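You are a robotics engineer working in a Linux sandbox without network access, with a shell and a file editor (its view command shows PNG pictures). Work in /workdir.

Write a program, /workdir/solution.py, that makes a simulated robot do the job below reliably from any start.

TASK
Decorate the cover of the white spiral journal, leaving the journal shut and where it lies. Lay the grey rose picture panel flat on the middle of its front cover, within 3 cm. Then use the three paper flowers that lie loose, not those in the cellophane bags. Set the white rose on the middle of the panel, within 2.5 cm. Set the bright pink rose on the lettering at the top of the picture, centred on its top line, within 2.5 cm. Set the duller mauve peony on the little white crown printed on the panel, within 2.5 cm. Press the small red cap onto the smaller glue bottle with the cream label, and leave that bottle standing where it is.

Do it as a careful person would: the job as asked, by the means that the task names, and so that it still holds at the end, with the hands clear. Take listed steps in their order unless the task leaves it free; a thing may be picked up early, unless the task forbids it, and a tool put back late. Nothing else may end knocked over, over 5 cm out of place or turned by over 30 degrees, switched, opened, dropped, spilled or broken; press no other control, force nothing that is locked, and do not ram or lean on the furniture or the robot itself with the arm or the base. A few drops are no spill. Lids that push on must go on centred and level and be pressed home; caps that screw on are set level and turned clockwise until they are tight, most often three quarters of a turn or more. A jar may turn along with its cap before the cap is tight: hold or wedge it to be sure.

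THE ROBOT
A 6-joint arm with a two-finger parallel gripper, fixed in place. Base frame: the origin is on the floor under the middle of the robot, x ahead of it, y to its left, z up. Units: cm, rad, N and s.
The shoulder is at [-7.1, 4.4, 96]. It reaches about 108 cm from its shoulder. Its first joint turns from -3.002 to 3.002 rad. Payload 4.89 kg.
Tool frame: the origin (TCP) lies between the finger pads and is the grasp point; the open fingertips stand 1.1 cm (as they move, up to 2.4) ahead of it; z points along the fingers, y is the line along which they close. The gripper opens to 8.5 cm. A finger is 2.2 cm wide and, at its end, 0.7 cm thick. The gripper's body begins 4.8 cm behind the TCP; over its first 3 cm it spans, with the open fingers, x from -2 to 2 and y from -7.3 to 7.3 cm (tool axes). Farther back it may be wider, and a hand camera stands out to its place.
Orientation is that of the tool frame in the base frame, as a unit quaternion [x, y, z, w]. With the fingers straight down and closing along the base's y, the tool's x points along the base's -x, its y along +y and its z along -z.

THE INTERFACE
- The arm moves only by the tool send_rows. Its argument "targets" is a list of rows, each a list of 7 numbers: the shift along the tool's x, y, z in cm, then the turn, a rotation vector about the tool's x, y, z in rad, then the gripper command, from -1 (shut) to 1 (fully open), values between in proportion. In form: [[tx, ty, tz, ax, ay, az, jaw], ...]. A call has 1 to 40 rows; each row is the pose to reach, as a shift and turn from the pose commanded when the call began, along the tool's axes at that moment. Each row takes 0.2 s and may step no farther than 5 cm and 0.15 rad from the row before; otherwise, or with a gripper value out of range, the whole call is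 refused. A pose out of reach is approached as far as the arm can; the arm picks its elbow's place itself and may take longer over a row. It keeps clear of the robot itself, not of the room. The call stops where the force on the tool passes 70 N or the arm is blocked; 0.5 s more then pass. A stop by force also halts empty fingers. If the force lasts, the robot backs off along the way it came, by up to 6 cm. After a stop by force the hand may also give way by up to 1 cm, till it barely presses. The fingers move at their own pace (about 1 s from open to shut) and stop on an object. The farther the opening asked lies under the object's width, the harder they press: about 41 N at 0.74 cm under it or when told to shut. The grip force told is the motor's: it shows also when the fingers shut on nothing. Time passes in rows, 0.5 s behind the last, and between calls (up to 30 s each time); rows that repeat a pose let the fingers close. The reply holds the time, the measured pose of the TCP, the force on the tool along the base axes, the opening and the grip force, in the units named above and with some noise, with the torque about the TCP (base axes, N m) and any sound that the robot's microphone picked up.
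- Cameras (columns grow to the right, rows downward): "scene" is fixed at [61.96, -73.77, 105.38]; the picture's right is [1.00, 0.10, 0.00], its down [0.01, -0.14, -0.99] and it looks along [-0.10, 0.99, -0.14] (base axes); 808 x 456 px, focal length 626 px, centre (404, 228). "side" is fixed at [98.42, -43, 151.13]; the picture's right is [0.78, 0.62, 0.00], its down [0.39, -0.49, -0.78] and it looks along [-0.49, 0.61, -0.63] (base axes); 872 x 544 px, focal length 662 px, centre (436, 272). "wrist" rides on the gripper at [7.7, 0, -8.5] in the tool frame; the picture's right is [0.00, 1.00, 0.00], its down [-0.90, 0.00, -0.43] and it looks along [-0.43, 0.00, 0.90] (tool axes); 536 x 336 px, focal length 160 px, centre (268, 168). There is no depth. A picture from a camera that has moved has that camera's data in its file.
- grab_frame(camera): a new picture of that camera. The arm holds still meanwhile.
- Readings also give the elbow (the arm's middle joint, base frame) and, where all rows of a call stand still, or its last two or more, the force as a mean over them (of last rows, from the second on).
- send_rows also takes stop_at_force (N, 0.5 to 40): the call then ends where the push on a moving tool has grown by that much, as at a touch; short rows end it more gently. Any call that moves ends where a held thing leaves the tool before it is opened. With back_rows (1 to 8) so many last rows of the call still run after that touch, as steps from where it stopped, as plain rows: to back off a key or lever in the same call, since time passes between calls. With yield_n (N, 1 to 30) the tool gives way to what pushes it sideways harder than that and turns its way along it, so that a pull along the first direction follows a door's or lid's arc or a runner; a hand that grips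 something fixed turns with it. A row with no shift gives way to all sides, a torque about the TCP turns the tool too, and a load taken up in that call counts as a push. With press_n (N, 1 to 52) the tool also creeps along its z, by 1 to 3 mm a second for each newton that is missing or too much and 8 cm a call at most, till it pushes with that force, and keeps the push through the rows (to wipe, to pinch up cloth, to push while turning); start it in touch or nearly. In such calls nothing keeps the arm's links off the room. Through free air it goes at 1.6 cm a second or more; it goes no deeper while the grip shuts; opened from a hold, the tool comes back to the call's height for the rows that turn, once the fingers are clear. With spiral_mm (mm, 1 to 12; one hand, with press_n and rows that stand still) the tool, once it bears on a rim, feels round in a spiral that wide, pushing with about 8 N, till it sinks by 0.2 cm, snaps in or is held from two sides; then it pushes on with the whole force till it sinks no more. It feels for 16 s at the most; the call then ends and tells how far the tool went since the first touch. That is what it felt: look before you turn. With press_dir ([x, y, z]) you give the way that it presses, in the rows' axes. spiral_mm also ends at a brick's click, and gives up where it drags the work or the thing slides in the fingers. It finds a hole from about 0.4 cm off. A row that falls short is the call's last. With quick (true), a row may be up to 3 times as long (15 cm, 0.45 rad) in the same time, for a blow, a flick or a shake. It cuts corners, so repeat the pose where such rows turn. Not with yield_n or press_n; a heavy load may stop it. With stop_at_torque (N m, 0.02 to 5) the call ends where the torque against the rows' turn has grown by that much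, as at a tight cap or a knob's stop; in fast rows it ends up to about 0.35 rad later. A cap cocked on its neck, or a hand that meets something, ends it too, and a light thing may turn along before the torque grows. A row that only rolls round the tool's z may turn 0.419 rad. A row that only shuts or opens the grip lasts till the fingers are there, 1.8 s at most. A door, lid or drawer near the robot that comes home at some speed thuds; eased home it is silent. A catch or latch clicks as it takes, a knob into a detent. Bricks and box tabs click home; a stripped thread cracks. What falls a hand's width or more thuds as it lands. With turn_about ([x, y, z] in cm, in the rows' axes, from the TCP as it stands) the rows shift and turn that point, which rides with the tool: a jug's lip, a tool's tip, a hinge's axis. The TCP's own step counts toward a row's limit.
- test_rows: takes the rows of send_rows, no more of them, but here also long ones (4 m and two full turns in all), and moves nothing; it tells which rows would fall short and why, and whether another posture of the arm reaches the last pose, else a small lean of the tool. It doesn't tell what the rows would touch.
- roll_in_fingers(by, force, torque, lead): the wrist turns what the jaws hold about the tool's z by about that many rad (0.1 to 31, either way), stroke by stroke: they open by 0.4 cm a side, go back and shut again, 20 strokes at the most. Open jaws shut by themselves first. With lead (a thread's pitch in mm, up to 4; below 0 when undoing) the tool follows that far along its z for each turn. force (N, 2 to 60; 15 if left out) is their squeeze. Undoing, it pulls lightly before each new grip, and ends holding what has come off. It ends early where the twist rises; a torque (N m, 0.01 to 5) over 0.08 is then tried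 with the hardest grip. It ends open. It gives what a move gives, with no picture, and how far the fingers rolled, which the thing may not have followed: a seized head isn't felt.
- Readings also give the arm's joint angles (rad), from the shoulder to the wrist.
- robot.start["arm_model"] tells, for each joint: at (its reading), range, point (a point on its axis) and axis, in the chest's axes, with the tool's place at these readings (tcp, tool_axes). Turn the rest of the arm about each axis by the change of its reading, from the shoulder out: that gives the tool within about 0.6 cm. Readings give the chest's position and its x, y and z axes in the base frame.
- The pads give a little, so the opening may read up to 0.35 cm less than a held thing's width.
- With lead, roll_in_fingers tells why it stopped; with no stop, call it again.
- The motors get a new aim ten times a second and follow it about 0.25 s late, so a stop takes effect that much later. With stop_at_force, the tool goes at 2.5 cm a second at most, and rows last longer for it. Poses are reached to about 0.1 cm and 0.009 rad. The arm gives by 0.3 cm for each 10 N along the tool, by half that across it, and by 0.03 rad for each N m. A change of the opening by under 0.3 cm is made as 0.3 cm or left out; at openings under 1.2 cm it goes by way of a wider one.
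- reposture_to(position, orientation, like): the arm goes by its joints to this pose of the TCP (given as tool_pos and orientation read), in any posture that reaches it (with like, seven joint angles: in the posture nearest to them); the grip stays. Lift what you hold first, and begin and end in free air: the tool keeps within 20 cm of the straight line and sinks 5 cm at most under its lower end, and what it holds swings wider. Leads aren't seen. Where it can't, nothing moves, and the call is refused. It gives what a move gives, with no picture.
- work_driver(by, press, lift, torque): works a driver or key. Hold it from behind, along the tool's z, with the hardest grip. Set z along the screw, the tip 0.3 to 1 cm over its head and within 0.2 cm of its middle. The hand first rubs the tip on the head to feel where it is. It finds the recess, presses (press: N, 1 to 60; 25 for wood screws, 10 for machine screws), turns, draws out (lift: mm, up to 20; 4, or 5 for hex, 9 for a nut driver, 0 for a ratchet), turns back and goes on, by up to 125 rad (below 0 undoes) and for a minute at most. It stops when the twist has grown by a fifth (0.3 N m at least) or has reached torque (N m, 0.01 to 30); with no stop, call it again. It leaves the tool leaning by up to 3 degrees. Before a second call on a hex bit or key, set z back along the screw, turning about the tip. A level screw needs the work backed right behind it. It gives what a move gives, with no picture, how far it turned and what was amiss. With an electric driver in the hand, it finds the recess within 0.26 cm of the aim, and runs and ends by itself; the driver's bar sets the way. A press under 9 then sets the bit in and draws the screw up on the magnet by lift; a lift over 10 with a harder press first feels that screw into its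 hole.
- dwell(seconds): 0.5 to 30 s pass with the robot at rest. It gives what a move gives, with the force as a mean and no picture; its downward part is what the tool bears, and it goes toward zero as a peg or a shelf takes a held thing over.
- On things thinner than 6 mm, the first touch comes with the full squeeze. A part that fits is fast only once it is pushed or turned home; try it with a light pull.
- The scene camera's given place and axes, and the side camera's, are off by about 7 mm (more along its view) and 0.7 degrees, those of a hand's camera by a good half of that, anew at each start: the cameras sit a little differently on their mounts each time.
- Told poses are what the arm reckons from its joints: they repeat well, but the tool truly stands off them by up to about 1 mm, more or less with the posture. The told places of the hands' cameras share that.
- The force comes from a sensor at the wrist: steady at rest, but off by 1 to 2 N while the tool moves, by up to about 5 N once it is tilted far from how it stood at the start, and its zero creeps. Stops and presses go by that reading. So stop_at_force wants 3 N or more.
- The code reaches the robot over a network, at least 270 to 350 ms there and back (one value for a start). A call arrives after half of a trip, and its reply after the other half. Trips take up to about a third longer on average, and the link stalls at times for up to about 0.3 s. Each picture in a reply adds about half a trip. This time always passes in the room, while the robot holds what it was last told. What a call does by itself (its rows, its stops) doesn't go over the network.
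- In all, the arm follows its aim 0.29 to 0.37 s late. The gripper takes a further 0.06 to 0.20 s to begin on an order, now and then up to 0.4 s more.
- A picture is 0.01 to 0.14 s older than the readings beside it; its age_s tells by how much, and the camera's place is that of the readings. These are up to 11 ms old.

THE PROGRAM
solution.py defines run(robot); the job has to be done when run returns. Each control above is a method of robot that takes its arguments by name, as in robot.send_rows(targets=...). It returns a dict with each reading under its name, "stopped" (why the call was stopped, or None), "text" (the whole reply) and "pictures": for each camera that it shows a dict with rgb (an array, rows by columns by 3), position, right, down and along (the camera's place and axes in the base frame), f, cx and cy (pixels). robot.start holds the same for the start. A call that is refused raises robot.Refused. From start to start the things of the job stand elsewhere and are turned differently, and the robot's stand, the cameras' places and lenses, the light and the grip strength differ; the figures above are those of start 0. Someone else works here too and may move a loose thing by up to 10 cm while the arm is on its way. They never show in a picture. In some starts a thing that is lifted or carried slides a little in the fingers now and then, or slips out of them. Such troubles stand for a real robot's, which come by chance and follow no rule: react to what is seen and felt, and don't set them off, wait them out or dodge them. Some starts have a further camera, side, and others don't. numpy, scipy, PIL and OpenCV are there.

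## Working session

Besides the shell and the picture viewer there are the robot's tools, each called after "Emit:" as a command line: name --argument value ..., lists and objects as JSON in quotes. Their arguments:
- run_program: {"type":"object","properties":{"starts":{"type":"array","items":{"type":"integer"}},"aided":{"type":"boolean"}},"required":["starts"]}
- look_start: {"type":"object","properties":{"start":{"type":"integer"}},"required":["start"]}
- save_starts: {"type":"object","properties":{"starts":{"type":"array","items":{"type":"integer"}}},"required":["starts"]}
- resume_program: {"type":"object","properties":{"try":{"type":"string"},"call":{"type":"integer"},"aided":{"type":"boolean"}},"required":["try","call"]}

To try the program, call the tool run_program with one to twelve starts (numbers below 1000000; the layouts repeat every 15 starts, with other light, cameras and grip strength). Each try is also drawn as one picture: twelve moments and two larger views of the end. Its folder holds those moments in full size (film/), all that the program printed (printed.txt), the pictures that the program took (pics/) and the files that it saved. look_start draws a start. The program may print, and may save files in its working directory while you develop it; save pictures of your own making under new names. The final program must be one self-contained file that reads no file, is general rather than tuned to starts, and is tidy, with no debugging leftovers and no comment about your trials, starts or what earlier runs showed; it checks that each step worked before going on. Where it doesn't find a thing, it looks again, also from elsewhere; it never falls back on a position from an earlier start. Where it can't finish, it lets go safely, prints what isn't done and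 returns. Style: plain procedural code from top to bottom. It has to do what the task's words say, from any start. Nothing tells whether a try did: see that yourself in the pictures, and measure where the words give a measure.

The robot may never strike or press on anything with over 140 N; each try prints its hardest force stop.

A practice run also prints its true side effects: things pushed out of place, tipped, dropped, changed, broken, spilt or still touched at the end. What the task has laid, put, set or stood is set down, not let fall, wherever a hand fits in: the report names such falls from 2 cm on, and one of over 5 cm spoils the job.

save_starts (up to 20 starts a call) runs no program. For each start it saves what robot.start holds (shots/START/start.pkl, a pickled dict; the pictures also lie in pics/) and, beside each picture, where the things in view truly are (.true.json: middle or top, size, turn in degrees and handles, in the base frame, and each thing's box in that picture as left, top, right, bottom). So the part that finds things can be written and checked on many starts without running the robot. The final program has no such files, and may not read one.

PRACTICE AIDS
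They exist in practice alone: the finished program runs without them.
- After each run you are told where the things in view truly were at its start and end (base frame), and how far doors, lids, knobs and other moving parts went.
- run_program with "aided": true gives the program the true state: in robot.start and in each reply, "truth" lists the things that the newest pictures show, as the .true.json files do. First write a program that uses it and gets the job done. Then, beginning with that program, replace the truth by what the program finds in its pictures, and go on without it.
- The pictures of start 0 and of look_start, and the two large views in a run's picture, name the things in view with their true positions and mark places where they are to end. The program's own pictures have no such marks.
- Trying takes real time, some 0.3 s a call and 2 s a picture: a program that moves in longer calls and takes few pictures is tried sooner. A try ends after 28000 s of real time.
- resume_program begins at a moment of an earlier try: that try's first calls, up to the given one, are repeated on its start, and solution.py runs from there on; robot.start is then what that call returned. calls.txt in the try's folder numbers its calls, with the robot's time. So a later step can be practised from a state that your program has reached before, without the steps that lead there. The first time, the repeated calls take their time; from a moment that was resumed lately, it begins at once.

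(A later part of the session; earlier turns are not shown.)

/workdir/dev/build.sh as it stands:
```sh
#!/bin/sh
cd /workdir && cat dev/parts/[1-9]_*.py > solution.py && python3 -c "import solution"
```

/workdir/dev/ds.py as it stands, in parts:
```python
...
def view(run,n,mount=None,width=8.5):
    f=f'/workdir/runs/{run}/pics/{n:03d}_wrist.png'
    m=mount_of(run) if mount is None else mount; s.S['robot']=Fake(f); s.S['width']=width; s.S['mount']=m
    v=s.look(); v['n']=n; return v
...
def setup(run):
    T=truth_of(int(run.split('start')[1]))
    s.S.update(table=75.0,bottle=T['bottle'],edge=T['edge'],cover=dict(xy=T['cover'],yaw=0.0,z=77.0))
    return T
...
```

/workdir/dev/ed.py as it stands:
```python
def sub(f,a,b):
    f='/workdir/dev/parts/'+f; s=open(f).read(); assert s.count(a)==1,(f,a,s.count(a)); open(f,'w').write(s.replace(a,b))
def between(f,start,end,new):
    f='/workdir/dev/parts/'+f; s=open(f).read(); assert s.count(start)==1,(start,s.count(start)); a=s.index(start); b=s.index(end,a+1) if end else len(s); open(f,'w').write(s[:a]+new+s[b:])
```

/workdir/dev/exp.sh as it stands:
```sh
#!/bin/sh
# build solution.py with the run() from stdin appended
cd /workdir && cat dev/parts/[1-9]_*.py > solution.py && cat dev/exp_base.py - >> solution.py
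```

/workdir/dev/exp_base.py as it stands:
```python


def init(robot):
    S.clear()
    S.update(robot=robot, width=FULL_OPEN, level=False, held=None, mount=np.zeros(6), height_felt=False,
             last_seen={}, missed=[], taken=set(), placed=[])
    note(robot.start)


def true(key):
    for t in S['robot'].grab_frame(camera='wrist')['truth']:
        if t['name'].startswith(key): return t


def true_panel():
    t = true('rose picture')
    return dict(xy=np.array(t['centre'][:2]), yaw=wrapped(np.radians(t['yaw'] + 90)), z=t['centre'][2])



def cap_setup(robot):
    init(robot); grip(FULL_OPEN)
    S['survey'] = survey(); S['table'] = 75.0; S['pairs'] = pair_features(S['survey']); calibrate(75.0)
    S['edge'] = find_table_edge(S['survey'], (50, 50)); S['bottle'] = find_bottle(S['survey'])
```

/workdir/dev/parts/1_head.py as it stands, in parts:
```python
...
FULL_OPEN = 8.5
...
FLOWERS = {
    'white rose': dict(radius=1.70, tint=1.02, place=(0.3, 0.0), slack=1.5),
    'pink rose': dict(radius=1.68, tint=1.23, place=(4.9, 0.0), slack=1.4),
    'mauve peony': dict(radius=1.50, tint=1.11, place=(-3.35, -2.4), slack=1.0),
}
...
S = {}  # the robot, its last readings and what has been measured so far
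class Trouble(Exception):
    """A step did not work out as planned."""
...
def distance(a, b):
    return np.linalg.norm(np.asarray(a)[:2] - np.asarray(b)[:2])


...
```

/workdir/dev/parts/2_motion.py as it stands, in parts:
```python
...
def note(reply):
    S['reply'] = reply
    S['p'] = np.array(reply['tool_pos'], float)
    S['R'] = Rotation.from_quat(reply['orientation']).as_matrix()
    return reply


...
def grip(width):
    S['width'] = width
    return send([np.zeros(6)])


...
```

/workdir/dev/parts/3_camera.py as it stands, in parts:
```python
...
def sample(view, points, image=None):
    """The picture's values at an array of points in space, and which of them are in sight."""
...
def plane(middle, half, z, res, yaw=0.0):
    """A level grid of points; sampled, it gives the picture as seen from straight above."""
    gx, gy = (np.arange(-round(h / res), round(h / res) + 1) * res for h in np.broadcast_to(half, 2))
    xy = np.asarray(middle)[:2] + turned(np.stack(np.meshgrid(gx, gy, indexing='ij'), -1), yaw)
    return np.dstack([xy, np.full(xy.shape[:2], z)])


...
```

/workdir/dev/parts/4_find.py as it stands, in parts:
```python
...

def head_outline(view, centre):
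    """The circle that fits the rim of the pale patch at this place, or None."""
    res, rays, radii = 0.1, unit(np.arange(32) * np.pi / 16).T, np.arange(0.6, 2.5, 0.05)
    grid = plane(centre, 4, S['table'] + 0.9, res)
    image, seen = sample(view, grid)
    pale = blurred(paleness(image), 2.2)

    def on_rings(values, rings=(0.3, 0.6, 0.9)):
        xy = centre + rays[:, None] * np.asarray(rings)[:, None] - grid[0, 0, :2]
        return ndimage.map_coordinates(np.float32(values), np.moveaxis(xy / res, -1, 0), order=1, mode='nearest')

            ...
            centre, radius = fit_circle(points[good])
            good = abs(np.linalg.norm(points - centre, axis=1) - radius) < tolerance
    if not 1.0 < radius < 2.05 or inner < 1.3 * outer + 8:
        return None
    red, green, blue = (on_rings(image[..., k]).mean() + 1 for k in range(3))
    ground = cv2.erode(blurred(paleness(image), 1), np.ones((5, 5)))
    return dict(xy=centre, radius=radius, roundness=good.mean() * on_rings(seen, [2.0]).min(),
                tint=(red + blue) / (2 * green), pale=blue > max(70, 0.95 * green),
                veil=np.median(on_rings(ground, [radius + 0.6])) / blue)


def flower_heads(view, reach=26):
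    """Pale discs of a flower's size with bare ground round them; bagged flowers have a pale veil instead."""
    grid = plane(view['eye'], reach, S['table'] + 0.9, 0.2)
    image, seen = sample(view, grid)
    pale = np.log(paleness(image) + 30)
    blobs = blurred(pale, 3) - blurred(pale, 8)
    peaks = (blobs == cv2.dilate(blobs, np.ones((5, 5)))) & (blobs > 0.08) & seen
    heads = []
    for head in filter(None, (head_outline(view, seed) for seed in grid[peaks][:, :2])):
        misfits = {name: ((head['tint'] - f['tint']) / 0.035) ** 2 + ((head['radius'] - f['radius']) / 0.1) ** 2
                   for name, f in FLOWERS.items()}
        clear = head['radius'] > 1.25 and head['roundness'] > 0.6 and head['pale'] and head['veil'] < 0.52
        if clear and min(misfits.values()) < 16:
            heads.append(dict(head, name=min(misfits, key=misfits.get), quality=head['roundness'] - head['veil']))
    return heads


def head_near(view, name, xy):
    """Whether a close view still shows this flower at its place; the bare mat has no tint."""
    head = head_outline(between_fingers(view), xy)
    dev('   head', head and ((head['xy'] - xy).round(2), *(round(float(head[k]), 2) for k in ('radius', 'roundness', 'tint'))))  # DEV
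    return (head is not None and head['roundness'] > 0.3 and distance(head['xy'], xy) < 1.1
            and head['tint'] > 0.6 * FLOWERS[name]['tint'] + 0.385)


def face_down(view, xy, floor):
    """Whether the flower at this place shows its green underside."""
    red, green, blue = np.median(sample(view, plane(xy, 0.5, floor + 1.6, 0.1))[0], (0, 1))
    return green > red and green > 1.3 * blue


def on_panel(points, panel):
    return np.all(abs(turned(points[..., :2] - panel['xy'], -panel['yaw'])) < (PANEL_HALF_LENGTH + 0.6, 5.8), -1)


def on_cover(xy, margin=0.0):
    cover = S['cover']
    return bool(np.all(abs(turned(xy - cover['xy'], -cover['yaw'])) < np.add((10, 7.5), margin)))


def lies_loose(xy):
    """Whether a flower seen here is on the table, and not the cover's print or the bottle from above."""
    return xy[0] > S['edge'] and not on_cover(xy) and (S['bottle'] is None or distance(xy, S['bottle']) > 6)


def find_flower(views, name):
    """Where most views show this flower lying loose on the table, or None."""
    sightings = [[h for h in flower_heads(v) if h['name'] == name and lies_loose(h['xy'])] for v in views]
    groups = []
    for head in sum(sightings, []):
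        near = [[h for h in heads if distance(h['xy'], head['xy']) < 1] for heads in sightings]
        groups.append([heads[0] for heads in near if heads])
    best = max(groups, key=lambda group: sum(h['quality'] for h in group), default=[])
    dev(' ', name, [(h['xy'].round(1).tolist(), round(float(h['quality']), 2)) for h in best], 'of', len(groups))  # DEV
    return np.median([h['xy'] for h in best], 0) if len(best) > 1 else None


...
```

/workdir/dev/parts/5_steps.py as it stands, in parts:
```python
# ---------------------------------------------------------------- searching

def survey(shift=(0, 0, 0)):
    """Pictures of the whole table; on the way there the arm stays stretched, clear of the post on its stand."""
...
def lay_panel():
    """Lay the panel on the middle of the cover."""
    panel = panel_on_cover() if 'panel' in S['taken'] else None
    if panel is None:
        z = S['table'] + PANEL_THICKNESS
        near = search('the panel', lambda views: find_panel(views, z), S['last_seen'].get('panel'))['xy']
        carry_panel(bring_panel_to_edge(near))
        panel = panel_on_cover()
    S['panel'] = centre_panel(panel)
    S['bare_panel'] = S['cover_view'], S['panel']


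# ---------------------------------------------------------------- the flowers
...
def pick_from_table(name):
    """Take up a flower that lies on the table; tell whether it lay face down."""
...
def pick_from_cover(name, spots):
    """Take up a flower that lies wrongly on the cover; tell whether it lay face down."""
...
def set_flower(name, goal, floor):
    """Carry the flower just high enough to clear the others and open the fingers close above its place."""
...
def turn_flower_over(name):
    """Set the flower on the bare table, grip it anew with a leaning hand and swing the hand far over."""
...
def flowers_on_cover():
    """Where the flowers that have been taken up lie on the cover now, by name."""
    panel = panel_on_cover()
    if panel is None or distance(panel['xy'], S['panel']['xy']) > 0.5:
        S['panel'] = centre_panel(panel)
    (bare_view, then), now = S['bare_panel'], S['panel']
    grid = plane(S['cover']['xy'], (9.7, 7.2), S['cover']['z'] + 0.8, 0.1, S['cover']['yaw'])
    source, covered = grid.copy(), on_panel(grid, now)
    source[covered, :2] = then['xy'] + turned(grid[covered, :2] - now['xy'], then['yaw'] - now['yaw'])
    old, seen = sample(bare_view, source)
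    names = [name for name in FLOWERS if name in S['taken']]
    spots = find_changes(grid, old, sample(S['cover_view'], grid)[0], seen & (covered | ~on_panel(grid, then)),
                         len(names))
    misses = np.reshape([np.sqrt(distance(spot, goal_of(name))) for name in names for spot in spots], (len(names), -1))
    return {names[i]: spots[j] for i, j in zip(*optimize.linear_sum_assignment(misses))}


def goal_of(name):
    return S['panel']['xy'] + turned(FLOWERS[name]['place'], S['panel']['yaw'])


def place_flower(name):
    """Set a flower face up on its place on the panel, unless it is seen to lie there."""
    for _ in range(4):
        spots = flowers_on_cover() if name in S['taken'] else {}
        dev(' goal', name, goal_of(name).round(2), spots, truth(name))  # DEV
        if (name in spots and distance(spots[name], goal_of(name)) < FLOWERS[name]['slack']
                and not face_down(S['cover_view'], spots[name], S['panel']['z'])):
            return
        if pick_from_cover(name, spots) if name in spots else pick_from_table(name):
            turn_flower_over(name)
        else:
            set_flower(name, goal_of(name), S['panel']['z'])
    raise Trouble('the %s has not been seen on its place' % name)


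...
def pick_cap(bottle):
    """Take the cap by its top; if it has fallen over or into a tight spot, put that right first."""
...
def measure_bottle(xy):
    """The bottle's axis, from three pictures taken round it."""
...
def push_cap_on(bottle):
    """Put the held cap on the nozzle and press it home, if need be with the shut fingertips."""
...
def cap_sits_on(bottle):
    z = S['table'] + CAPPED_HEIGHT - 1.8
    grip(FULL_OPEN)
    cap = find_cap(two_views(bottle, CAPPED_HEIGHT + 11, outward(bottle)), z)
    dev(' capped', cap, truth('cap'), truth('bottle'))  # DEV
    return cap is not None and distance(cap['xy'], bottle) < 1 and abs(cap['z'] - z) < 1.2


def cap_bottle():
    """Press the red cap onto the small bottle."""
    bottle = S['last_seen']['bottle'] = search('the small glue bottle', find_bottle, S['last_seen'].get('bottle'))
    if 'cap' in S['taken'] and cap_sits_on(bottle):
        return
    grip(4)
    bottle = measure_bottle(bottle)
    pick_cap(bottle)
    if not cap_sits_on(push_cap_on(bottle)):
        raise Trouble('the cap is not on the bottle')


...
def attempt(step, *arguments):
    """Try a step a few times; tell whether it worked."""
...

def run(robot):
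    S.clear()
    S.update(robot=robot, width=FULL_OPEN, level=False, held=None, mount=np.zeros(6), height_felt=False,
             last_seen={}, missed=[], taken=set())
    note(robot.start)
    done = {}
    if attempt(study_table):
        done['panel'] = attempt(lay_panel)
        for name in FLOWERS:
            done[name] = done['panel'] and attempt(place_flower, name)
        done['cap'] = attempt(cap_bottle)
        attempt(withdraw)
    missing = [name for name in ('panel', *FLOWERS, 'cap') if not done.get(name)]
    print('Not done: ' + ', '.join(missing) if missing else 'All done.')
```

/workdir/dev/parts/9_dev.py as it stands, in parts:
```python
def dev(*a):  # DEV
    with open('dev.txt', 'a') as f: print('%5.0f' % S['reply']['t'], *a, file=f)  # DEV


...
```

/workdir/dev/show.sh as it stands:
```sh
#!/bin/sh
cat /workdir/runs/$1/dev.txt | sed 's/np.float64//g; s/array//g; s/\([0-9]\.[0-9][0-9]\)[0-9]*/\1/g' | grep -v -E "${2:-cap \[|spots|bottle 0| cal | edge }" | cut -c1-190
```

```bash
cd /workdir/dev; python3 - <<'E'
from ed import *
between('4_find.py','def face_down(','def on_panel','')
sub('4_find.py','def head_outline(view, centre):','''def face_down(view, xy, floor):
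    """Whether the flower at this place shows its green underside."""
    red, green, blue = np.median(sample(view, plane(xy, 0.5, floor + 1.6, 0.1))[0], (0, 1))
    return green > 0.87 * red and green > 1.3 * blue


def head_outline(view, centre):''')
sub('4_find.py','''                veil=np.median(on_rings(ground, [radius + 0.6])) / blue)''','''                veil=np.median(on_rings(ground, [radius + 0.6])) / max(blue, 0.95 * green),
                face_down=face_down(view, centre, S['table']))''')
sub('4_find.py','''        clear = head['radius'] > 1.25 and head['roundness'] > 0.6 and head['pale'] and head['veil'] < 0.52
        if clear and min(misfits.values()) < 16:
            heads.append(dict(head, name=min(misfits, key=misfits.get), quality=head['roundness'] - head['veil']))
''','''        clear = head['radius'] > 1.25 and head['roundness'] > 0.6 and head['veil'] < 0.52
        if head['face_down']:  # only one that has slipped out of the fingers can lie so
            names = S['taken'] - S['done']
        else:
            names = [min(misfits, key=misfits.get)] if head['pale'] and min(misfits.values()) < 16 else []
        if clear:
            heads.append(dict(head, names=names, quality=head['roundness'] - head['veil']))
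''')
sub('4_find.py',"if h['name'] == name and lies_loose","if name in h['names'] and lies_loose")
sub('4_find.py',"""            and head['tint'] > 0.6 * FLOWERS[name]['tint'] + 0.385)""","""            and (head['face_down'] or head['tint'] > 0.6 * FLOWERS[name]['tint'] + 0.385))""")
sub('5_steps.py','''    misses = np.reshape([np.sqrt(distance(spot, goal_of(name))) for name in names for spot in spots], (len(names), -1))
    return {names[i]: spots[j] for i, j in zip(*optimize.linear_sum_assignment(misses))}
''','''    misses = np.reshape([distance(spot, goal_of(name)) for name in names for spot in spots], (len(names), len(spots)))
    return {names[i]: spots[j] for i, j in zip(*optimize.linear_sum_assignment(np.sqrt(misses)))}
''')
between('5_steps.py','def place_flower(name):','# ------','''def lies_in_place(name, spots):
    return (name in spots and distance(spots[name], goal_of(name)) < FLOWERS[name]['slack']
            and not face_down(S['cover_view'], spots[name], S['panel']['z']))


def place_flowers(names):
    """Set these flowers face up on their places on the panel, until one look shows them all there."""
    for _ in range(6):
        spots = flowers_on_cover()
        wrong = [name for name in names if not lies_in_place(name, spots)]
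        S['done'] = (S['done'] | set(names)) - set(wrong)
        dev(' goals', {n: (spots[n] - goal_of(n)).round(2).tolist() for n in spots}, wrong)  # DEV
        if not wrong:
            return
        name = wrong[0]
        if pick_from_cover(name, spots) if name in spots else pick_from_table(name):
            turn_flower_over(name)
        else:
            set_flower(name, goal_of(name), S['panel']['z'])
    raise Trouble('the %s has not been seen on its place' % name)


''')
sub('5_steps.py','''    S['bare_panel'] = S['cover_view'], S['panel']
''','''    S['bare_panel'] = S['cover_view'], S['panel']
    S['done'].add('panel')
''')
sub('5_steps.py','''    if 'cap' in S['taken'] and cap_sits_on(bottle):
        return
    grip(4)
    bottle = measure_bottle(bottle)
    pick_cap(bottle)
    if not cap_sits_on(push_cap_on(bottle)):
        raise Trouble('the cap is not on the bottle')
''','''    if not ('cap' in S['taken'] and cap_sits_on(bottle)):
        grip(4)
        bottle = measure_bottle(bottle)
        pick_cap(bottle)
        if not cap_sits_on(push_cap_on(bottle)):
            raise Trouble('the cap is not on the bottle')
    S['done'].add('cap')
''')
between('5_steps.py','def run(robot):','','''def run(robot):
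    S.clear()
    S.update(robot=robot, width=FULL_OPEN, level=False, held=None, mount=np.zeros(6), height_felt=False,
             last_seen={}, missed=[], taken=set(), done=set())
    note(robot.start)
    if attempt(study_table):
        panel_laid = attempt(lay_panel)
        for flower in FLOWERS if panel_laid else ():
            attempt(place_flowers, [name for name in FLOWERS if name == flower or name in S['done']])
        attempt(cap_bottle)
        if panel_laid:  # a last look shows whether everything still lies on the cover
            attempt(place_flowers, [name for name in FLOWERS if name in S['done']])
        attempt(withdraw)
    missing = [name for name in ('panel', *FLOWERS, 'cap') if name not in S['done']]
    print('Not done: ' + ', '.join(missing) if missing else 'All done.')


''')
E
sed -i 's/placed=\[\]/done=set()/' exp_base.py; sh build.sh; cat > t14.py <<'E'
from ds import *
import multiprocessing as mp
def job(run):
    T=setup(run); s.S.update(taken={'white rose'},done=set())
    try: vs=survey(run)
    except Exception as e: return run,'err'
    out=[]
    for v in vs:
        for h in s.flower_heads(v):
            if h['face_down'] and s.lies_loose(h['xy']): out.append((v['n'],h['xy'].round(1).tolist(),round(float(h['quality']),2),round(float(h['radius']),2)))
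    s.S['taken']=set()
    errs=[s.find_flower(vs,n) for n in s.FLOWERS]
    return run,out,[None if e is None else round(float(s.distance(e,T[n])),2) for e,n in zip(errs,s.FLOWERS)]
runs=sorted(os.path.basename(r) for r in glob.glob('/workdir/runs/06[067]_start*'))
with mp.Pool(4) as p:
    for r in p.imap(job,runs): print(*r)
run='067_start2013'; setup(run); s.S.update(taken={'white rose'},done=set())
print(s.find_flower([view(run,n) for n in (201,204)],'white rose'))
E
nproc; time python3 t14.py
```

```text
2
060_start2000 [] [0.17, 0.02, 0.11]
060_start2001 [] [0.2, 0.04, 0.08]
060_start2002 [] [0.06, 0.07, 0.25]
060_start2003 [] [0.16, 0.07, 0.08]
060_start2004 [] [0.18, 0.13, 0.05]
060_start2005 [] [0.14, 0.04, 0.07]
066_start2006 [] [0.16, 0.12, 0.07]
066_start2007 [] [0.04, 0.08, 0.05]
066_start2008 [] [0.23, 0.21, 0.07]
066_start2009 [] [0.17, 0.13, 0.16]
066_start2010 [] [0.2, 0.2, 0.21]
066_start2011 [] [0.07, 0.11, 0.04]
067_start2012 [] [0.07, 0.11, 0.04]
067_start2013 [] [0.17, 0.08, 0.12]
067_start2014 [] [0.28, 0.11, 0.22]
067_start2015 [] [0.26, 0.16, 0.16]
067_start2016 [] [0.19, 0.03, 0.12]
067_start2017 [] [0.11, 0.24, 0.37]
067_start2018 [] [0.12, 0.21, 0.19]
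067_start2019 [] [0.23, 0.19, 0.07]
[88.97229528 40.16016154]
real	0m29.133s
user	0m56.157s
sys	0m1.033s
```

Emit:
run_program --starts '[2013,2017]'

```text
start 2013: the program ran to its end; ended at 557 s after 342 calls; force stops 0; side effects: none; picture: runs/073_start2013/film.png
truly, at the start (base frame, cm): rose picture panel middle [44.3, 57.8, 75.1], turned -90.0 degrees; front of the white journal top [96.0, 26.2, 77.0], turned -90.0 degrees; full-blown white paper rose middle [82.9, 42.5, 76.0], turned -90.0 degrees; full-blown pink paper rose middle [83.7, 45.8, 76.0], turned -90.0 degrees; back of the picture panel, along its top edge top [49.7, 57.8, 75.0], turned 90.0 degrees; paper peony middle [68.7, 44.0, 76.0], turned -90.0 degrees; lower right corner of the picture panel top [40.7, 55.0, 75.1], turned -90.0 degrees; paper glue bottle middle [33.7, 17.9, 80.6], turned -131.0 degrees
truly, at the end (base frame, cm): rose picture panel middle [96.0, 26.5, 77.1], turned -90.0 degrees; front of the white journal top [96.0, 26.2, 77.0], turned -90.0 degrees; full-blown white paper rose middle [96.2, 26.7, 78.0], turned -125.0 degrees; full-blown pink paper rose middle [100.9, 26.6, 78.0], turned -173.0 degrees; back of the picture panel, along its top edge top [101.3, 26.5, 77.0], turned 90.0 degrees; paper peony middle [92.6, 22.1, 78.0], turned -92.0 degrees; lower right corner of the picture panel top [92.4, 23.6, 77.2], turned -90.0 degrees; paper glue bottle middle [33.6, 17.8, 80.6], turned -131.0 degrees; white journal cover middle [96.0, 27.0, 76.9], turned to -0.0 degrees (shut 0.0, open 180.0); first chipboard page of the white journal middle [96.0, 27.2, 76.7], turned to -0.0 degrees (shut 0.0, open 180.0); second chipboard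 page of the white journal middle [96.0, 27.2, 76.5], turned to -0.0 degrees (shut 0.0, open 180.0); third chipboard page of the white journal middle [96.0, 27.2, 76.3], turned to -0.0 degrees (shut 0.0, open 180.0); fourth chipboard page of the white journal middle [96.0, 27.2, 76.2], turned to -0.0 degrees (shut 0.0, open 180.0); fifth chipboard page of the white journal middle [96.0, 27.2, 76.0], turned to -0.0 degrees (shut 0.0, open 180.0); sixth chipboard page of the white journal middle [96.0, 27.2, 75.8], turned to -0.0 degrees (shut 0.0, open 180.0); seventh chipboard page of the white journal middle [96.0, 27.2, 75.7], turned to -0.0 degrees (shut 0.0, open 180.0)
truly, parts that move: white journal cover turns from 0 (shut) to 180 (open) degrees: -0 at the start, -0 to -0 on the way, -0 at the end; first chipboard page of the white journal turns from 0 (shut) to 180 (open) degrees: -0 at the start, -0 to -0 on the way, -0 at the end; second chipboard page of the white journal turns from 0 (shut) to 180 (open) degrees: -0 at the start, -0 to -0 on the way, -0 at the end; third chipboard page of the white journal turns from 0 (shut) to 180 (open) degrees: -0 at the start, -0 to -0 on the way, -0 at the end; fourth chipboard page of the white journal turns from 0 (shut) to 180 (open) degrees: -0 at the start, -0 to -0 on the way, -0 at the end; fifth chipboard page of the white journal turns from 0 (shut) to 180 (open) degrees: -0 at the start, -0 to -0 on the way, -0 at the end; sixth chipboard page of the white journal turns from 0 (shut) to 180 (open) degrees: -0 at the start, -0 to -0 on the way, -0 at the end; seventh chipboard page of the white journal turns from 0 (shut) to 180 (open) degrees: -0 at the start, -0 to -0 on the way, -0 at the end
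Trouble: the cap is not in the fingers
Trouble: the cap is not in the fingers
All done.

start 2017: the program ran to its end; ended at 406 s after 242 calls; force stops 0; side effects: none; picture: runs/073_start2017/film.png
truly, at the start (base frame, cm): rose picture panel middle [40.1, 54.9, 75.1], turned -90.0 degrees; front of the white journal top [96.0, 21.2, 77.0], turned -90.0 degrees; full-blown white paper rose middle [82.9, 37.5, 76.0], turned -90.0 degrees; full-blown pink paper rose middle [83.7, 40.8, 76.0], turned -90.0 degrees; back of the picture panel, along its top edge top [45.5, 54.9, 75.0], turned 90.0 degrees; paper peony middle [92.4, 37.4, 76.0], turned -90.0 degrees; lower right corner of the picture panel top [36.5, 52.1, 75.1], turned -90.0 degrees; paper glue bottle middle [31.0, 13.0, 80.6], turned -178.0 degrees
truly, at the end (base frame, cm): rose picture panel middle [96.2, 21.5, 77.1], turned -90.0 degrees; front of the white journal top [96.0, 21.2, 77.0], turned -90.0 degrees; full-blown white paper rose middle [96.6, 21.4, 78.0], turned -129.0 degrees; full-blown pink paper rose middle [101.3, 21.7, 78.0], turned 179.0 degrees; back of the picture panel, along its top edge top [101.5, 21.5, 77.0], turned 90.0 degrees; paper peony middle [91.8, 17.4, 78.0], turned -121.0 degrees; lower right corner of the picture panel top [92.5, 18.7, 77.2], turned -90.0 degrees; paper glue bottle middle [31.3, 13.2, 80.6], turned -178.0 degrees; white journal cover middle [96.0, 22.0, 76.9], turned to -0.0 degrees (shut 0.0, open 180.0); first chipboard page of the white journal middle [96.0, 22.2, 76.7], turned to -0.0 degrees (shut 0.0, open 180.0); second chipboard page of the white journal middle [96.0, 22.2, 76.5], turned to -0.0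 degrees (shut 0.0, open 180.0); third chipboard page of the white journal middle [96.0, 22.2, 76.3], turned to -0.0 degrees (shut 0.0, open 180.0); fourth chipboard page of the white journal middle [96.0, 22.2, 76.2], turned to -0.0 degrees (shut 0.0, open 180.0); fifth chipboard page of the white journal middle [96.0, 22.2, 76.0], turned to -0.0 degrees (shut 0.0, open 180.0); sixth chipboard page of the white journal middle [96.0, 22.2, 75.8], turned to -0.0 degrees (shut 0.0, open 180.0); seventh chipboard page of the white journal middle [96.0, 22.2, 75.7], turned to -0.0 degrees (shut 0.0, open 180.0)
truly, parts that move: white journal cover turns from 0 (shut) to 180 (open) degrees: -0 at the start, -0 to -0 on the way, -0 at the end; first chipboard page of the white journal turns from 0 (shut) to 180 (open) degrees: -0 at the start, -0 to -0 on the way, -0 at the end; second chipboard page of the white journal turns from 0 (shut) to 180 (open) degrees: -0 at the start, -0 to -0 on the way, -0 at the end; third chipboard page of the white journal turns from 0 (shut) to 180 (open) degrees: -0 at the start, -0 to -0 on the way, -0 at the end; fourth chipboard page of the white journal turns from 0 (shut) to 180 (open) degrees: -0 at the start, -0 to -0 on the way, -0 at the end; fifth chipboard page of the white journal turns from 0 (shut) to 180 (open) degrees: -0 at the start, -0 to -0 on the way, -0 at the end; sixth chipboard page of the white journal turns from 0 (shut) to 180 (open) degrees: -0 at the start, -0 to -0 on the way, -0 at the end; seventh chipboard page of the white journal turns from 0 (shut) to 180 (open) degrees: -0 at the start, -0 to -0 on the way, -0 at the end
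All done.
```

```bash
cd /workdir/dev; for r in 073_start2013 073_start2017; do sh show.sh $r | grep -E 'goals|LOST|TROUBLE|capped|change|turned|STOP'; echo; done
```

```text
  173  goals {} ['white rose']
  227   change 0.60
  227  goals {'white rose': [-0.17, 0.19]} []
  232   change 0.61
  232  goals {'white rose': [-0.11, 0.24]} ['pink rose']
  287   change 0.73
  287   change 0.60
  287  goals {'white rose': [-0.14, 0.22], 'pink rose': [-0.15, 0.29]} []
  292   change 0.73
  292   change 0.62
  292  goals {'white rose': [-0.12, 0.23], 'pink rose': [-0.13, 0.28]} ['mauve peony']
  345   change 0.73
  345   change 0.62
  345   change 0.47
  345  goals {'white rose': [-0.14, 0.22], 'pink rose': [-0.13, 0.32], 'mauve peony': [0.16, 0.06]} []
  387 STOP [48.96 -0.13 89.98] 0.0 20.9 stopped in row 7: the held thing left the tool; the commanded pose is now the measured one
  388 TROUBLE the cap is not in the fingers
  407  capped None  
  452 STOP [42.86  7.12 90.59] 0.0 21.8 stopped in row 7: the held thing left the tool; the commanded pose is now the measured one
  454 TROUBLE the cap is not in the fingers
  470  capped None  
  547  capped {'xy': ([33.58, 17.82]), 'z': (85.06), 'lying': np.False_, 'heading': (-1.89)}  
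  555   change 0.73
  555   change 0.62
  555   change 0.46
  555  goals {'white rose': [-0.11, 0.24], 'pink rose': [-0.16, 0.31], 'mauve peony': [0.1, 0.11]} []

  158  goals {} ['white rose']
  211   change 0.56
  211  goals {'white rose': [-0.07, -0.08]} []
  215   change 0.46
  215  goals {'white rose': [-0.22, -0.11]} ['pink rose']
  272   change 0.74
  272   change 0.60
  272  goals {'white rose': [0.0, -0.05], 'pink rose': [0.09, 0.37]} []
  276   change 0.74
  276   change 0.59
  276  goals {'white rose': [-0.02, -0.05], 'pink rose': [0.08, 0.4]} ['mauve peony']
  330   change 0.74
  330   change 0.60
  330   change 0.47
  330  goals {'white rose': [-0.0, -0.05], 'pink rose': [0.09, 0.37], 'mauve peony': [-0.07, -0.0]} []
  396  capped {'xy': ([31.35, 13.24 ]), 'z': (85.15), 'lying': np.False_, 'heading': (-1.84)}  
  404   change 0.73
  404   change 0.60
  404   change 0.49
  404  goals {'white rose': [0.0, -0.03], 'pink rose': [0.09, 0.36], 'mauve peony': [0.14, 0.1]} []
```

```bash
cd /workdir/dev; cat > exp_faults.py <<'E'
real_set, real_cap, count = set_flower, cap_bottle, {}
def set_flower(name, goal, floor):
    if on_cover(goal):
        n = count[name] = count.get(name, 0) + 1
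        if n == 1:
            turn_flower_over(name); dev('== flipped', name)
            if name != 'white rose':
                pick_from_table(name); real_set(name, goal + [0.5, 0.3], floor); dev('== face down on cover', name)
            return
    real_set(name, goal, floor)
def cap_bottle():
    if 'x' not in count:
        count['x'] = 1
        pick_from_cover('white rose', flowers_on_cover()); real_set('white rose', goal_of('white rose') + [0.5, 2.8], S['panel']['z']); dev('== white moved')
    real_cap()
E
sh exp.sh < exp_faults.py
```

```text
(no output)
```

Emit:
run_program --starts '[3,7]' --aided true

```text
start 3: the program ran to its end; ended at 2087 s after 1425 calls; force stops 0; side effects: rose mauve tipped; picture: runs/074_start3/film.png
truly, at the start (base frame, cm): rose picture panel middle [44.3, 57.8, 75.1], turned -90.0 degrees; front of the white journal top [96.0, 26.2, 77.0], turned -90.0 degrees; full-blown white paper rose middle [82.9, 42.5, 76.0], turned -90.0 degrees; full-blown pink paper rose middle [83.7, 45.8, 76.0], turned -90.0 degrees; back of the picture panel, along its top edge top [49.7, 57.8, 75.0], turned 90.0 degrees; paper peony middle [68.7, 44.0, 76.0], turned -90.0 degrees; lower right corner of the picture panel top [40.7, 55.0, 75.1], turned -90.0 degrees; paper glue bottle middle [33.7, 17.9, 80.6], turned -131.0 degrees; red nozzle cap middle [49.0, 0.0, 76.4], turned -90.0 degrees; ivory paper rosebud middle [70.6, 2.4, 75.7], turned -12.0 degrees; small pale pink paper rose middle [71.6, -0.1, 75.9], turned 89.0 degrees; small pale pink paper rose middle [72.8, 2.8, 75.9], turned -120.0 degrees; small pale pink paper rose middle [74.6, 3.8, 76.4], turned 119.0 degrees; pale pink paper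 rosebud middle [73.9, 0.8, 75.8], turned 155.0 degrees; small pale pink paper rose middle [75.0, -1.2, 75.9], turned 96.0 degrees; medium pale pink paper rose middle [76.0, 1.6, 76.0], turned -117.0 degrees
truly, at the end (base frame, cm): rose picture panel middle [95.9, 26.4, 77.1], turned -90.0 degrees; front of the white journal top [96.0, 26.2, 77.0], turned -90.0 degrees; full-blown white paper rose middle [96.5, 26.1, 78.0], turned -139.0 degrees; full-blown pink paper rose middle [35.0, 44.6, 75.8], turned -25.0 degrees; back of the picture panel, along its top edge top [101.3, 26.4, 77.0], turned 90.0 degrees; paper peony middle [38.7, 51.0, 75.6], turned 171.0 degrees; lower right corner of the picture panel top [92.3, 23.6, 77.2], turned -90.0 degrees; paper glue bottle middle [33.8, 17.8, 80.6], turned -131.0 degrees; white journal cover middle [96.0, 27.0, 76.9], turned to -0.0 degrees (shut 0.0, open 180.0); first chipboard page of the white journal middle [96.0, 27.2, 76.7], turned to -0.0 degrees (shut 0.0, open 180.0); second chipboard page of the white journal middle [96.0, 27.2, 76.5], turned to -0.0 degrees (shut 0.0, open 180.0); third chipboard page of the white journal middle [96.0, 27.2, 76.3], turned to -0.0 degrees (shut 0.0, open 180.0); fourth chipboard page of the white journal middle [96.0, 27.2, 76.2], turned to -0.0 degrees (shut 0.0, open 180.0); fifth chipboard page of the white journal middle [96.0, 27.2, 76.0], turned to -0.0 degrees (shut 0.0, open 180.0); sixth chipboard page of the white journal middle [96.0, 27.2, 75.8], turned to -0.0 degrees (shut 0.0, open 180.0); seventh chipboard page of the white journal middle [96.0, 27.2, 75.7], turned to -0.0 degrees (shut 0.0, open 180.0)
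truly, parts that move: white journal cover turns from 0 (shut) to 180 (open) degrees: -0 at the start, -0 to -0 on the way, -0 at the end; first chipboard page of the white journal turns from 0 (shut) to 180 (open) degrees: -0 at the start, -0 to -0 on the way, -0 at the end; second chipboard page of the white journal turns from 0 (shut) to 180 (open) degrees: -0 at the start, -0 to -0 on the way, -0 at the end; third chipboard page of the white journal turns from 0 (shut) to 180 (open) degrees: -0 at the start, -0 to -0 on the way, -0 at the end; fourth chipboard page of the white journal turns from 0 (shut) to 180 (open) degrees: -0 at the start, -0 to -0 on the way, -0 at the end; fifth chipboard page of the white journal turns from 0 (shut) to 180 (open) degrees: -0 at the start, -0 to -0 on the way, -0 at the end; sixth chipboard page of the white journal turns from 0 (shut) to 180 (open) degrees: -0 at the start, -0 to -0 on the way, -0 at the end; seventh chipboard page of the white journal turns from 0 (shut) to 180 (open) degrees: -0 at the start, -0 to -0 on the way, -0 at the end
Trouble: the pink rose is no longer where it was seen
Trouble: the pink rose is not in the fingers
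Trouble: the pink rose is not in the fingers
Trouble: the pink rose is not in the fingers
Trouble: the pink rose is not in the fingers
Trouble: the pink rose is not in the fingers
Trouble: the pink rose is not in the fingers
Trouble: the mauve peony is not in the fingers
Trouble: the mauve peony is not in the fingers
Trouble: the mauve peony is not in the fingers
Trouble: the mauve peony is not in the fingers
Trouble: the mauve peony is not in the fingers
Trouble: the mauve peony is not in the fingers
Trouble: the mauve peony is not in the fingers
Trouble: the white rose is not in the fingers
Not done: pink rose, mauve peony

start 7: the program ran to its end; ended at 2103 s after 1389 calls; force stops 0; side effects: none; picture: runs/074_start7/film.png
truly, at the start (base frame, cm): rose picture panel middle [40.1, 54.9, 75.1], turned -90.0 degrees; front of the white journal top [96.0, 21.2, 77.0], turned -90.0 degrees; full-blown white paper rose middle [82.9, 37.5, 76.0], turned -90.0 degrees; full-blown pink paper rose middle [83.7, 40.8, 76.0], turned -90.0 degrees; back of the picture panel, along its top edge top [45.5, 54.9, 75.0], turned 90.0 degrees; paper peony middle [92.4, 37.4, 76.0], turned -90.0 degrees; lower right corner of the picture panel top [36.5, 52.1, 75.1], turned -90.0 degrees; paper glue bottle middle [31.0, 13.0, 80.6], turned -178.0 degrees; card sheet middle [70.9, 21.1, 75.2], its own corners [[56.7, 31.8, 75.2], [57.2, 9.8, 75.2], [85.2, 10.4, 75.2], [84.6, 32.4, 75.2]], 100% lying open; white card offcut middle [57.5, 58.0, 75.0], its own corners [[57.2, 63.0, 75.0], [56.5, 53.0, 75.0], [57.9, 53.0, 75.0], [58.6, 62.9, 75.0]], 100% lying open
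truly, at the end (base frame, cm): rose picture panel middle [95.9, 21.4, 77.1], turned -90.0 degrees; front of the white journal top [96.0, 21.2, 77.0], turned -90.0 degrees; full-blown white paper rose middle [96.0, 21.3, 78.0], turned -148.0 degrees; full-blown pink paper rose middle [37.3, 53.8, 75.7], turned -69.0 degrees; back of the picture panel, along its top edge top [101.3, 21.4, 77.0], turned 90.0 degrees; paper peony middle [91.0, 21.2, 78.0], turned 121.0 degrees; lower right corner of the picture panel top [92.2, 18.6, 77.2], turned -90.0 degrees; paper glue bottle middle [30.9, 13.0, 80.6], turned -178.0 degrees; white journal cover middle [96.0, 22.0, 76.9], turned to -0.0 degrees (shut 0.0, open 180.0); first chipboard page of the white journal middle [96.0, 22.2, 76.7], turned to -0.0 degrees (shut 0.0, open 180.0); second chipboard page of the white journal middle [96.0, 22.2, 76.5], turned to -0.0 degrees (shut 0.0, open 180.0); third chipboard page of the white journal middle [96.0, 22.2, 76.3], turned to -0.0 degrees (shut 0.0, open 180.0); fourth chipboard page of the white journal middle [96.0, 22.2, 76.2], turned to -0.0 degrees (shut 0.0, open 180.0); fifth chipboard page of the white journal middle [96.0, 22.2, 76.0], turned to -0.0 degrees (shut 0.0, open 180.0); sixth chipboard page of the white journal middle [96.0, 22.2, 75.8], turned to -0.0 degrees (shut 0.0, open 180.0); seventh chipboard page of the white journal middle [96.0, 22.2, 75.7], turned to -0.0 degrees (shut 0.0, open 180.0)
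truly, parts that move: white journal cover turns from 0 (shut) to 180 (open) degrees: -0 at the start, -0 to -0 on the way, -0 at the end; first chipboard page of the white journal turns from 0 (shut) to 180 (open) degrees: -0 at the start, -0 to -0 on the way, -0 at the end; second chipboard page of the white journal turns from 0 (shut) to 180 (open) degrees: -0 at the start, -0 to -0 on the way, -0 at the end; third chipboard page of the white journal turns from 0 (shut) to 180 (open) degrees: -0 at the start, -0 to -0 on the way, -0 at the end; fourth chipboard page of the white journal turns from 0 (shut) to 180 (open) degrees: -0 at the start, -0 to -0 on the way, -0 at the end; fifth chipboard page of the white journal turns from 0 (shut) to 180 (open) degrees: -0 at the start, -0 to -0 on the way, -0 at the end; sixth chipboard page of the white journal turns from 0 (shut) to 180 (open) degrees: -0 at the start, -0 to -0 on the way, -0 at the end; seventh chipboard page of the white journal turns from 0 (shut) to 180 (open) degrees: -0 at the start, -0 to -0 on the way, -0 at the end
Trouble: the pink rose is not in the fingers
Trouble: the pink rose is not in the fingers
Trouble: the pink rose is not in the fingers
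Trouble: the pink rose is not in the fingers
Trouble: the pink rose is not in the fingers
Trouble: the pink rose is not in the fingers
Trouble: the pink rose is not in the fingers
Trouble: the mauve peony is not in the fingers
Not done: pink rose
```

```bash
cd /workdir/dev; sh show.sh 074_start7 'close|cal |edge|bottle|cover|change|panel|head|cap' | awk '$1>330 && $1<1000' | cut -c1-150
```

```text
  343    hold white rose [40.72 51.43 77.75] 2.88 0.8 TRUE [39.9, 52.0, 75.8] yaw -144.0 tilt 177 foot 74.9
  346    hold white rose [40.76 51.46 79.22] 2.88 0.6 TRUE [40.0, 52.1, 77.2] yaw -144.0 tilt 178 foot 76.4
  352    hold white rose [38.38 53.03 78.26] 2.88 0.8 TRUE [40.3, 51.8, 78.4] yaw -114.0 tilt 60 foot 76.1
  354  turned TRUE [39.2, 52.6, 75.8] yaw -112.0 tilt 0 foot 75.0
  374  goals {} ['white rose']
  384   white rose [([39.0, 52.6], 1.0), ([39.1, 52.5], 1.0)] of 2
  395  grasp white rose [39.1  52.49 77.95] [0.1, 0.4, -0.1] TRUE [39.2, 52.6, 75.8] yaw -112.0 tilt 0 foot 75.0
  410    hold white rose [39.09 52.49 77.91] 2.84 1.4 TRUE [39.2, 52.6, 75.8] yaw -111.0 tilt 1 foot 75.0
  414    hold white rose [39.06 52.47 82.28] 2.84 1.7 TRUE [39.1, 52.6, 80.2] yaw -111.0 tilt 1 foot 79.4
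  421    hold white rose [95.92 21.45 82.76] 2.84 1.7 TRUE [96.2, 21.5, 80.7] yaw -155.0 tilt 4 foot 79.8
  424    hold white rose [95.92 21.42 80.3 ] 2.84 1.4 TRUE [96.2, 21.5, 78.2] yaw -155.0 tilt 4 foot 77.3
  438  goals {'white rose': [0.06, 0.01]} []
  442  goals {'white rose': [0.08, -0.0]} ['pink rose']
  442   pink rose [([83.6, 40.8], 0.46), ([83.6, 40.7], 0.55), ([83.6, 40.7], 0.66)] of 3
  458  grasp pink rose [83.52 40.74 77.86] [-0.1, -0.1, 0.1] TRUE [83.7, 40.8, 76.0] yaw -90.0 tilt 0 foot 75.2
  473    hold pink rose [83.53 40.73 77.9 ] 2.92 1.2 TRUE [83.6, 40.8, 76.0] yaw -94.0 tilt 1 foot 75.2
  477    hold pink rose [83.52 40.75 82.28] 2.92 0.8 TRUE [83.6, 40.8, 80.4] yaw -94.0 tilt 1 foot 79.6
  483    hold pink rose [39.89 51.98 82.69] 2.92 1.0 TRUE [39.9, 52.1, 80.8] yaw -96.0 tilt 1 foot 80.0
  487    hold pink rose [39.93 52.   78.13] 2.92 0.6 TRUE [40.0, 52.1, 76.2] yaw -96.0 tilt 1 foot 75.4
  497  grasp pink rose [40.81 51.45 77.75] [0.9, 1.3, -0.9] TRUE [39.9, 52.1, 75.8] yaw -97.0 tilt 0 foot 75.0
  511    hold pink rose [40.82 51.44 77.8 ] 2.84 1.2 TRUE [39.9, 52.2, 75.8] yaw -96.0 tilt 1 foot 75.0
  514    hold pink rose [40.8  51.44 79.24] 2.84 1.6 TRUE [39.9, 52.2, 77.2] yaw -96.0 tilt 1 foot 76.4
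  520    hold pink rose [38.39 53.12 78.3 ] 2.84 1.9 TRUE [40.4, 51.9, 78.3] yaw -139.0 tilt 121 foot 76.0
  523  turned TRUE [39.2, 52.6, 75.8] yaw -159.0 tilt 179 foot 74.9
  528 == flipped pink rose
  538   pink rose [([39.2, 52.4], 1.0), ([39.2, 52.4], 1.0)] of 3
  550  grasp pink rose [39.24 52.31 77.91] [-0.3, 0.4, 0.0] TRUE [39.2, 52.6, 75.8] yaw -159.0 tilt 179 foot 74.9
  565    hold pink rose [39.22 52.33 77.97] 2.84 1.7 TRUE [39.3, 52.5, 75.8] yaw -160.0 tilt 179 foot 74.9
  568    hold pink rose [39.19 52.29 82.19] 2.84 2.3 TRUE [39.3, 52.5, 80.0] yaw -161.0 tilt 179 foot 79.2
  577    hold pink rose [100.37  21.62  82.68] 2.84 1.2 TRUE [101.2, 21.8, 80.6] yaw 153.0 tilt 163 foot 79.2
  581    hold pink rose [100.41  21.57  80.65] 2.84 1.2 TRUE [101.2, 21.8, 78.6] yaw 154.0 tilt 163 foot 77.2
  595  goals {'white rose': [0.07, 0.02], 'pink rose': [0.99, 0.36]} ['pink rose']
  608  grasp pink rose [101.13  21.82  80.08] [0.1, 0.1, 1.3] TRUE [101.6, 21.9, 77.9] yaw 151.0 tilt 179 foot 77.1
  623    hold pink rose [101.13  21.82  80.12] 2.88 0.9 TRUE [101.6, 22.0, 77.9] yaw 149.0 tilt 179 foot 77.1
  626    hold pink rose [101.14  21.82  82.19] 2.88 0.8 TRUE [101.6, 22.0, 80.0] yaw 149.0 tilt 179 foot 79.2
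  635    hold pink rose [40.42 52.23 82.8 ] 2.88 0.7 TRUE [40.2, 52.2, 80.6] yaw 163.0 tilt 161 foot 79.1
  639    hold pink rose [40.36 52.3  78.95] 2.88 0.9 TRUE [40.1, 52.3, 76.8] yaw 164.0 tilt 161 foot 75.2
  649  grasp pink rose [40.78 51.57 77.73] [0.5, 0.9, -0.9] TRUE [39.9, 52.1, 75.8] yaw 167.0 tilt 179 foot 74.9
  664    hold pink rose [40.79 51.57 77.78] 2.88 1.2 TRUE [40.0, 52.2, 75.8] yaw 167.0 tilt 179 foot 74.9
  667    hold pink rose [40.76 51.54 79.25] 2.88 0.8 TRUE [39.9, 52.2, 77.3] yaw 166.0 tilt 179 foot 76.4
  674    hold pink rose [38.42 53.04 78.29] 2.88 1.0 TRUE [40.3, 51.9, 78.4] yaw -67.0 tilt 58 foot 76.1
  676  turned TRUE [38.7, 53.2, 75.8] yaw -53.0 tilt 0 foot 75.0
  694  goals {'white rose': [0.07, 0.0]} ['pink rose']
  704   pink rose [([38.5, 53.0], 1.0), ([38.7, 52.9], 1.0)] of 2
  716  grasp pink rose [38.66 52.94 77.97] [0.0, 0.6, 0.5] TRUE [38.7, 53.2, 75.8] yaw -53.0 tilt 0 foot 75.0
  732    hold pink rose [38.7  52.93 77.92] 2.88 1.2 TRUE [38.9, 53.1, 75.8] yaw -53.0 tilt 1 foot 75.0
  733 STOP [38.68 52.93 80.93] 2.84 0.1 stopped in row 3: the held thing left the tool; the commanded pose is now the measured one
  742    tighten
  752    LOST pink rose [38.68 52.93 80.91] 2.52 0.2 TRUE [38.9, 53.1, 75.8] yaw -53.0 tilt 0 foot 75.0
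  752 TROUBLE the pink rose is not in the fingers
  761    tighten
  784  goals {'white rose': [0.04, -0.02]} ['pink rose']
  796   pink rose [([38.8, 52.9], 1.0), ([38.9, 52.8], 1.0)] of 2
  808  grasp pink rose [38.83 52.92 77.95] [-0.1, 0.8, -0.3] TRUE [38.9, 53.1, 75.8] yaw -53.0 tilt 0 foot 75.0
  823    hold pink rose [38.82 52.9  77.99] 2.88 0.6 TRUE [39.0, 53.0, 75.8] yaw -54.0 tilt 1 foot 75.0
  825 STOP [38.79 52.88 81.19] 2.84 0.0 stopped in row 3: the held thing left the tool; the commanded pose is now the measured one
  833    tighten
  843    LOST pink rose [38.79 52.88 81.19] 2.52 0.1 TRUE [39.0, 52.9, 75.8] yaw -54.0 tilt 0 foot 75.0
  843 TROUBLE the pink rose is not in the fingers
  852    tighten
  877  goals {'white rose': [0.08, 0.01]} ['pink rose']
  887   pink rose [([38.8, 52.7], 1.0), ([39.0, 52.7], 1.0)] of 2
  897  grasp pink rose [38.93 52.67 77.92] [-0.1, -0.4, 0.5] TRUE [39.0, 52.9, 75.8] yaw -54.0 tilt 0 foot 75.0
  916    hold pink rose [38.91 52.66 77.97] 2.88 0.5 TRUE [39.2, 52.9, 75.8] yaw -54.0 tilt 2 foot 74.9
  926    tighten
  936    LOST pink rose [38.92 52.67 82.23] 2.52 0.1 TRUE [39.2, 52.8, 75.8] yaw -54.0 tilt 0 foot 75.0
  936 TROUBLE the pink rose is not in the fingers
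  946    tighten
  969  goals {'white rose': [0.05, 0.02]} ['pink rose']
  979   pink rose [([39.0, 52.6], 1.0), ([39.1, 52.5], 1.0)] of 2
  989  grasp pink rose [39.   52.54 77.9 ] [0.3, 0.1, 0.0] TRUE [39.2, 52.8, 75.8] yaw -54.0 tilt 0 foot 75.0
```

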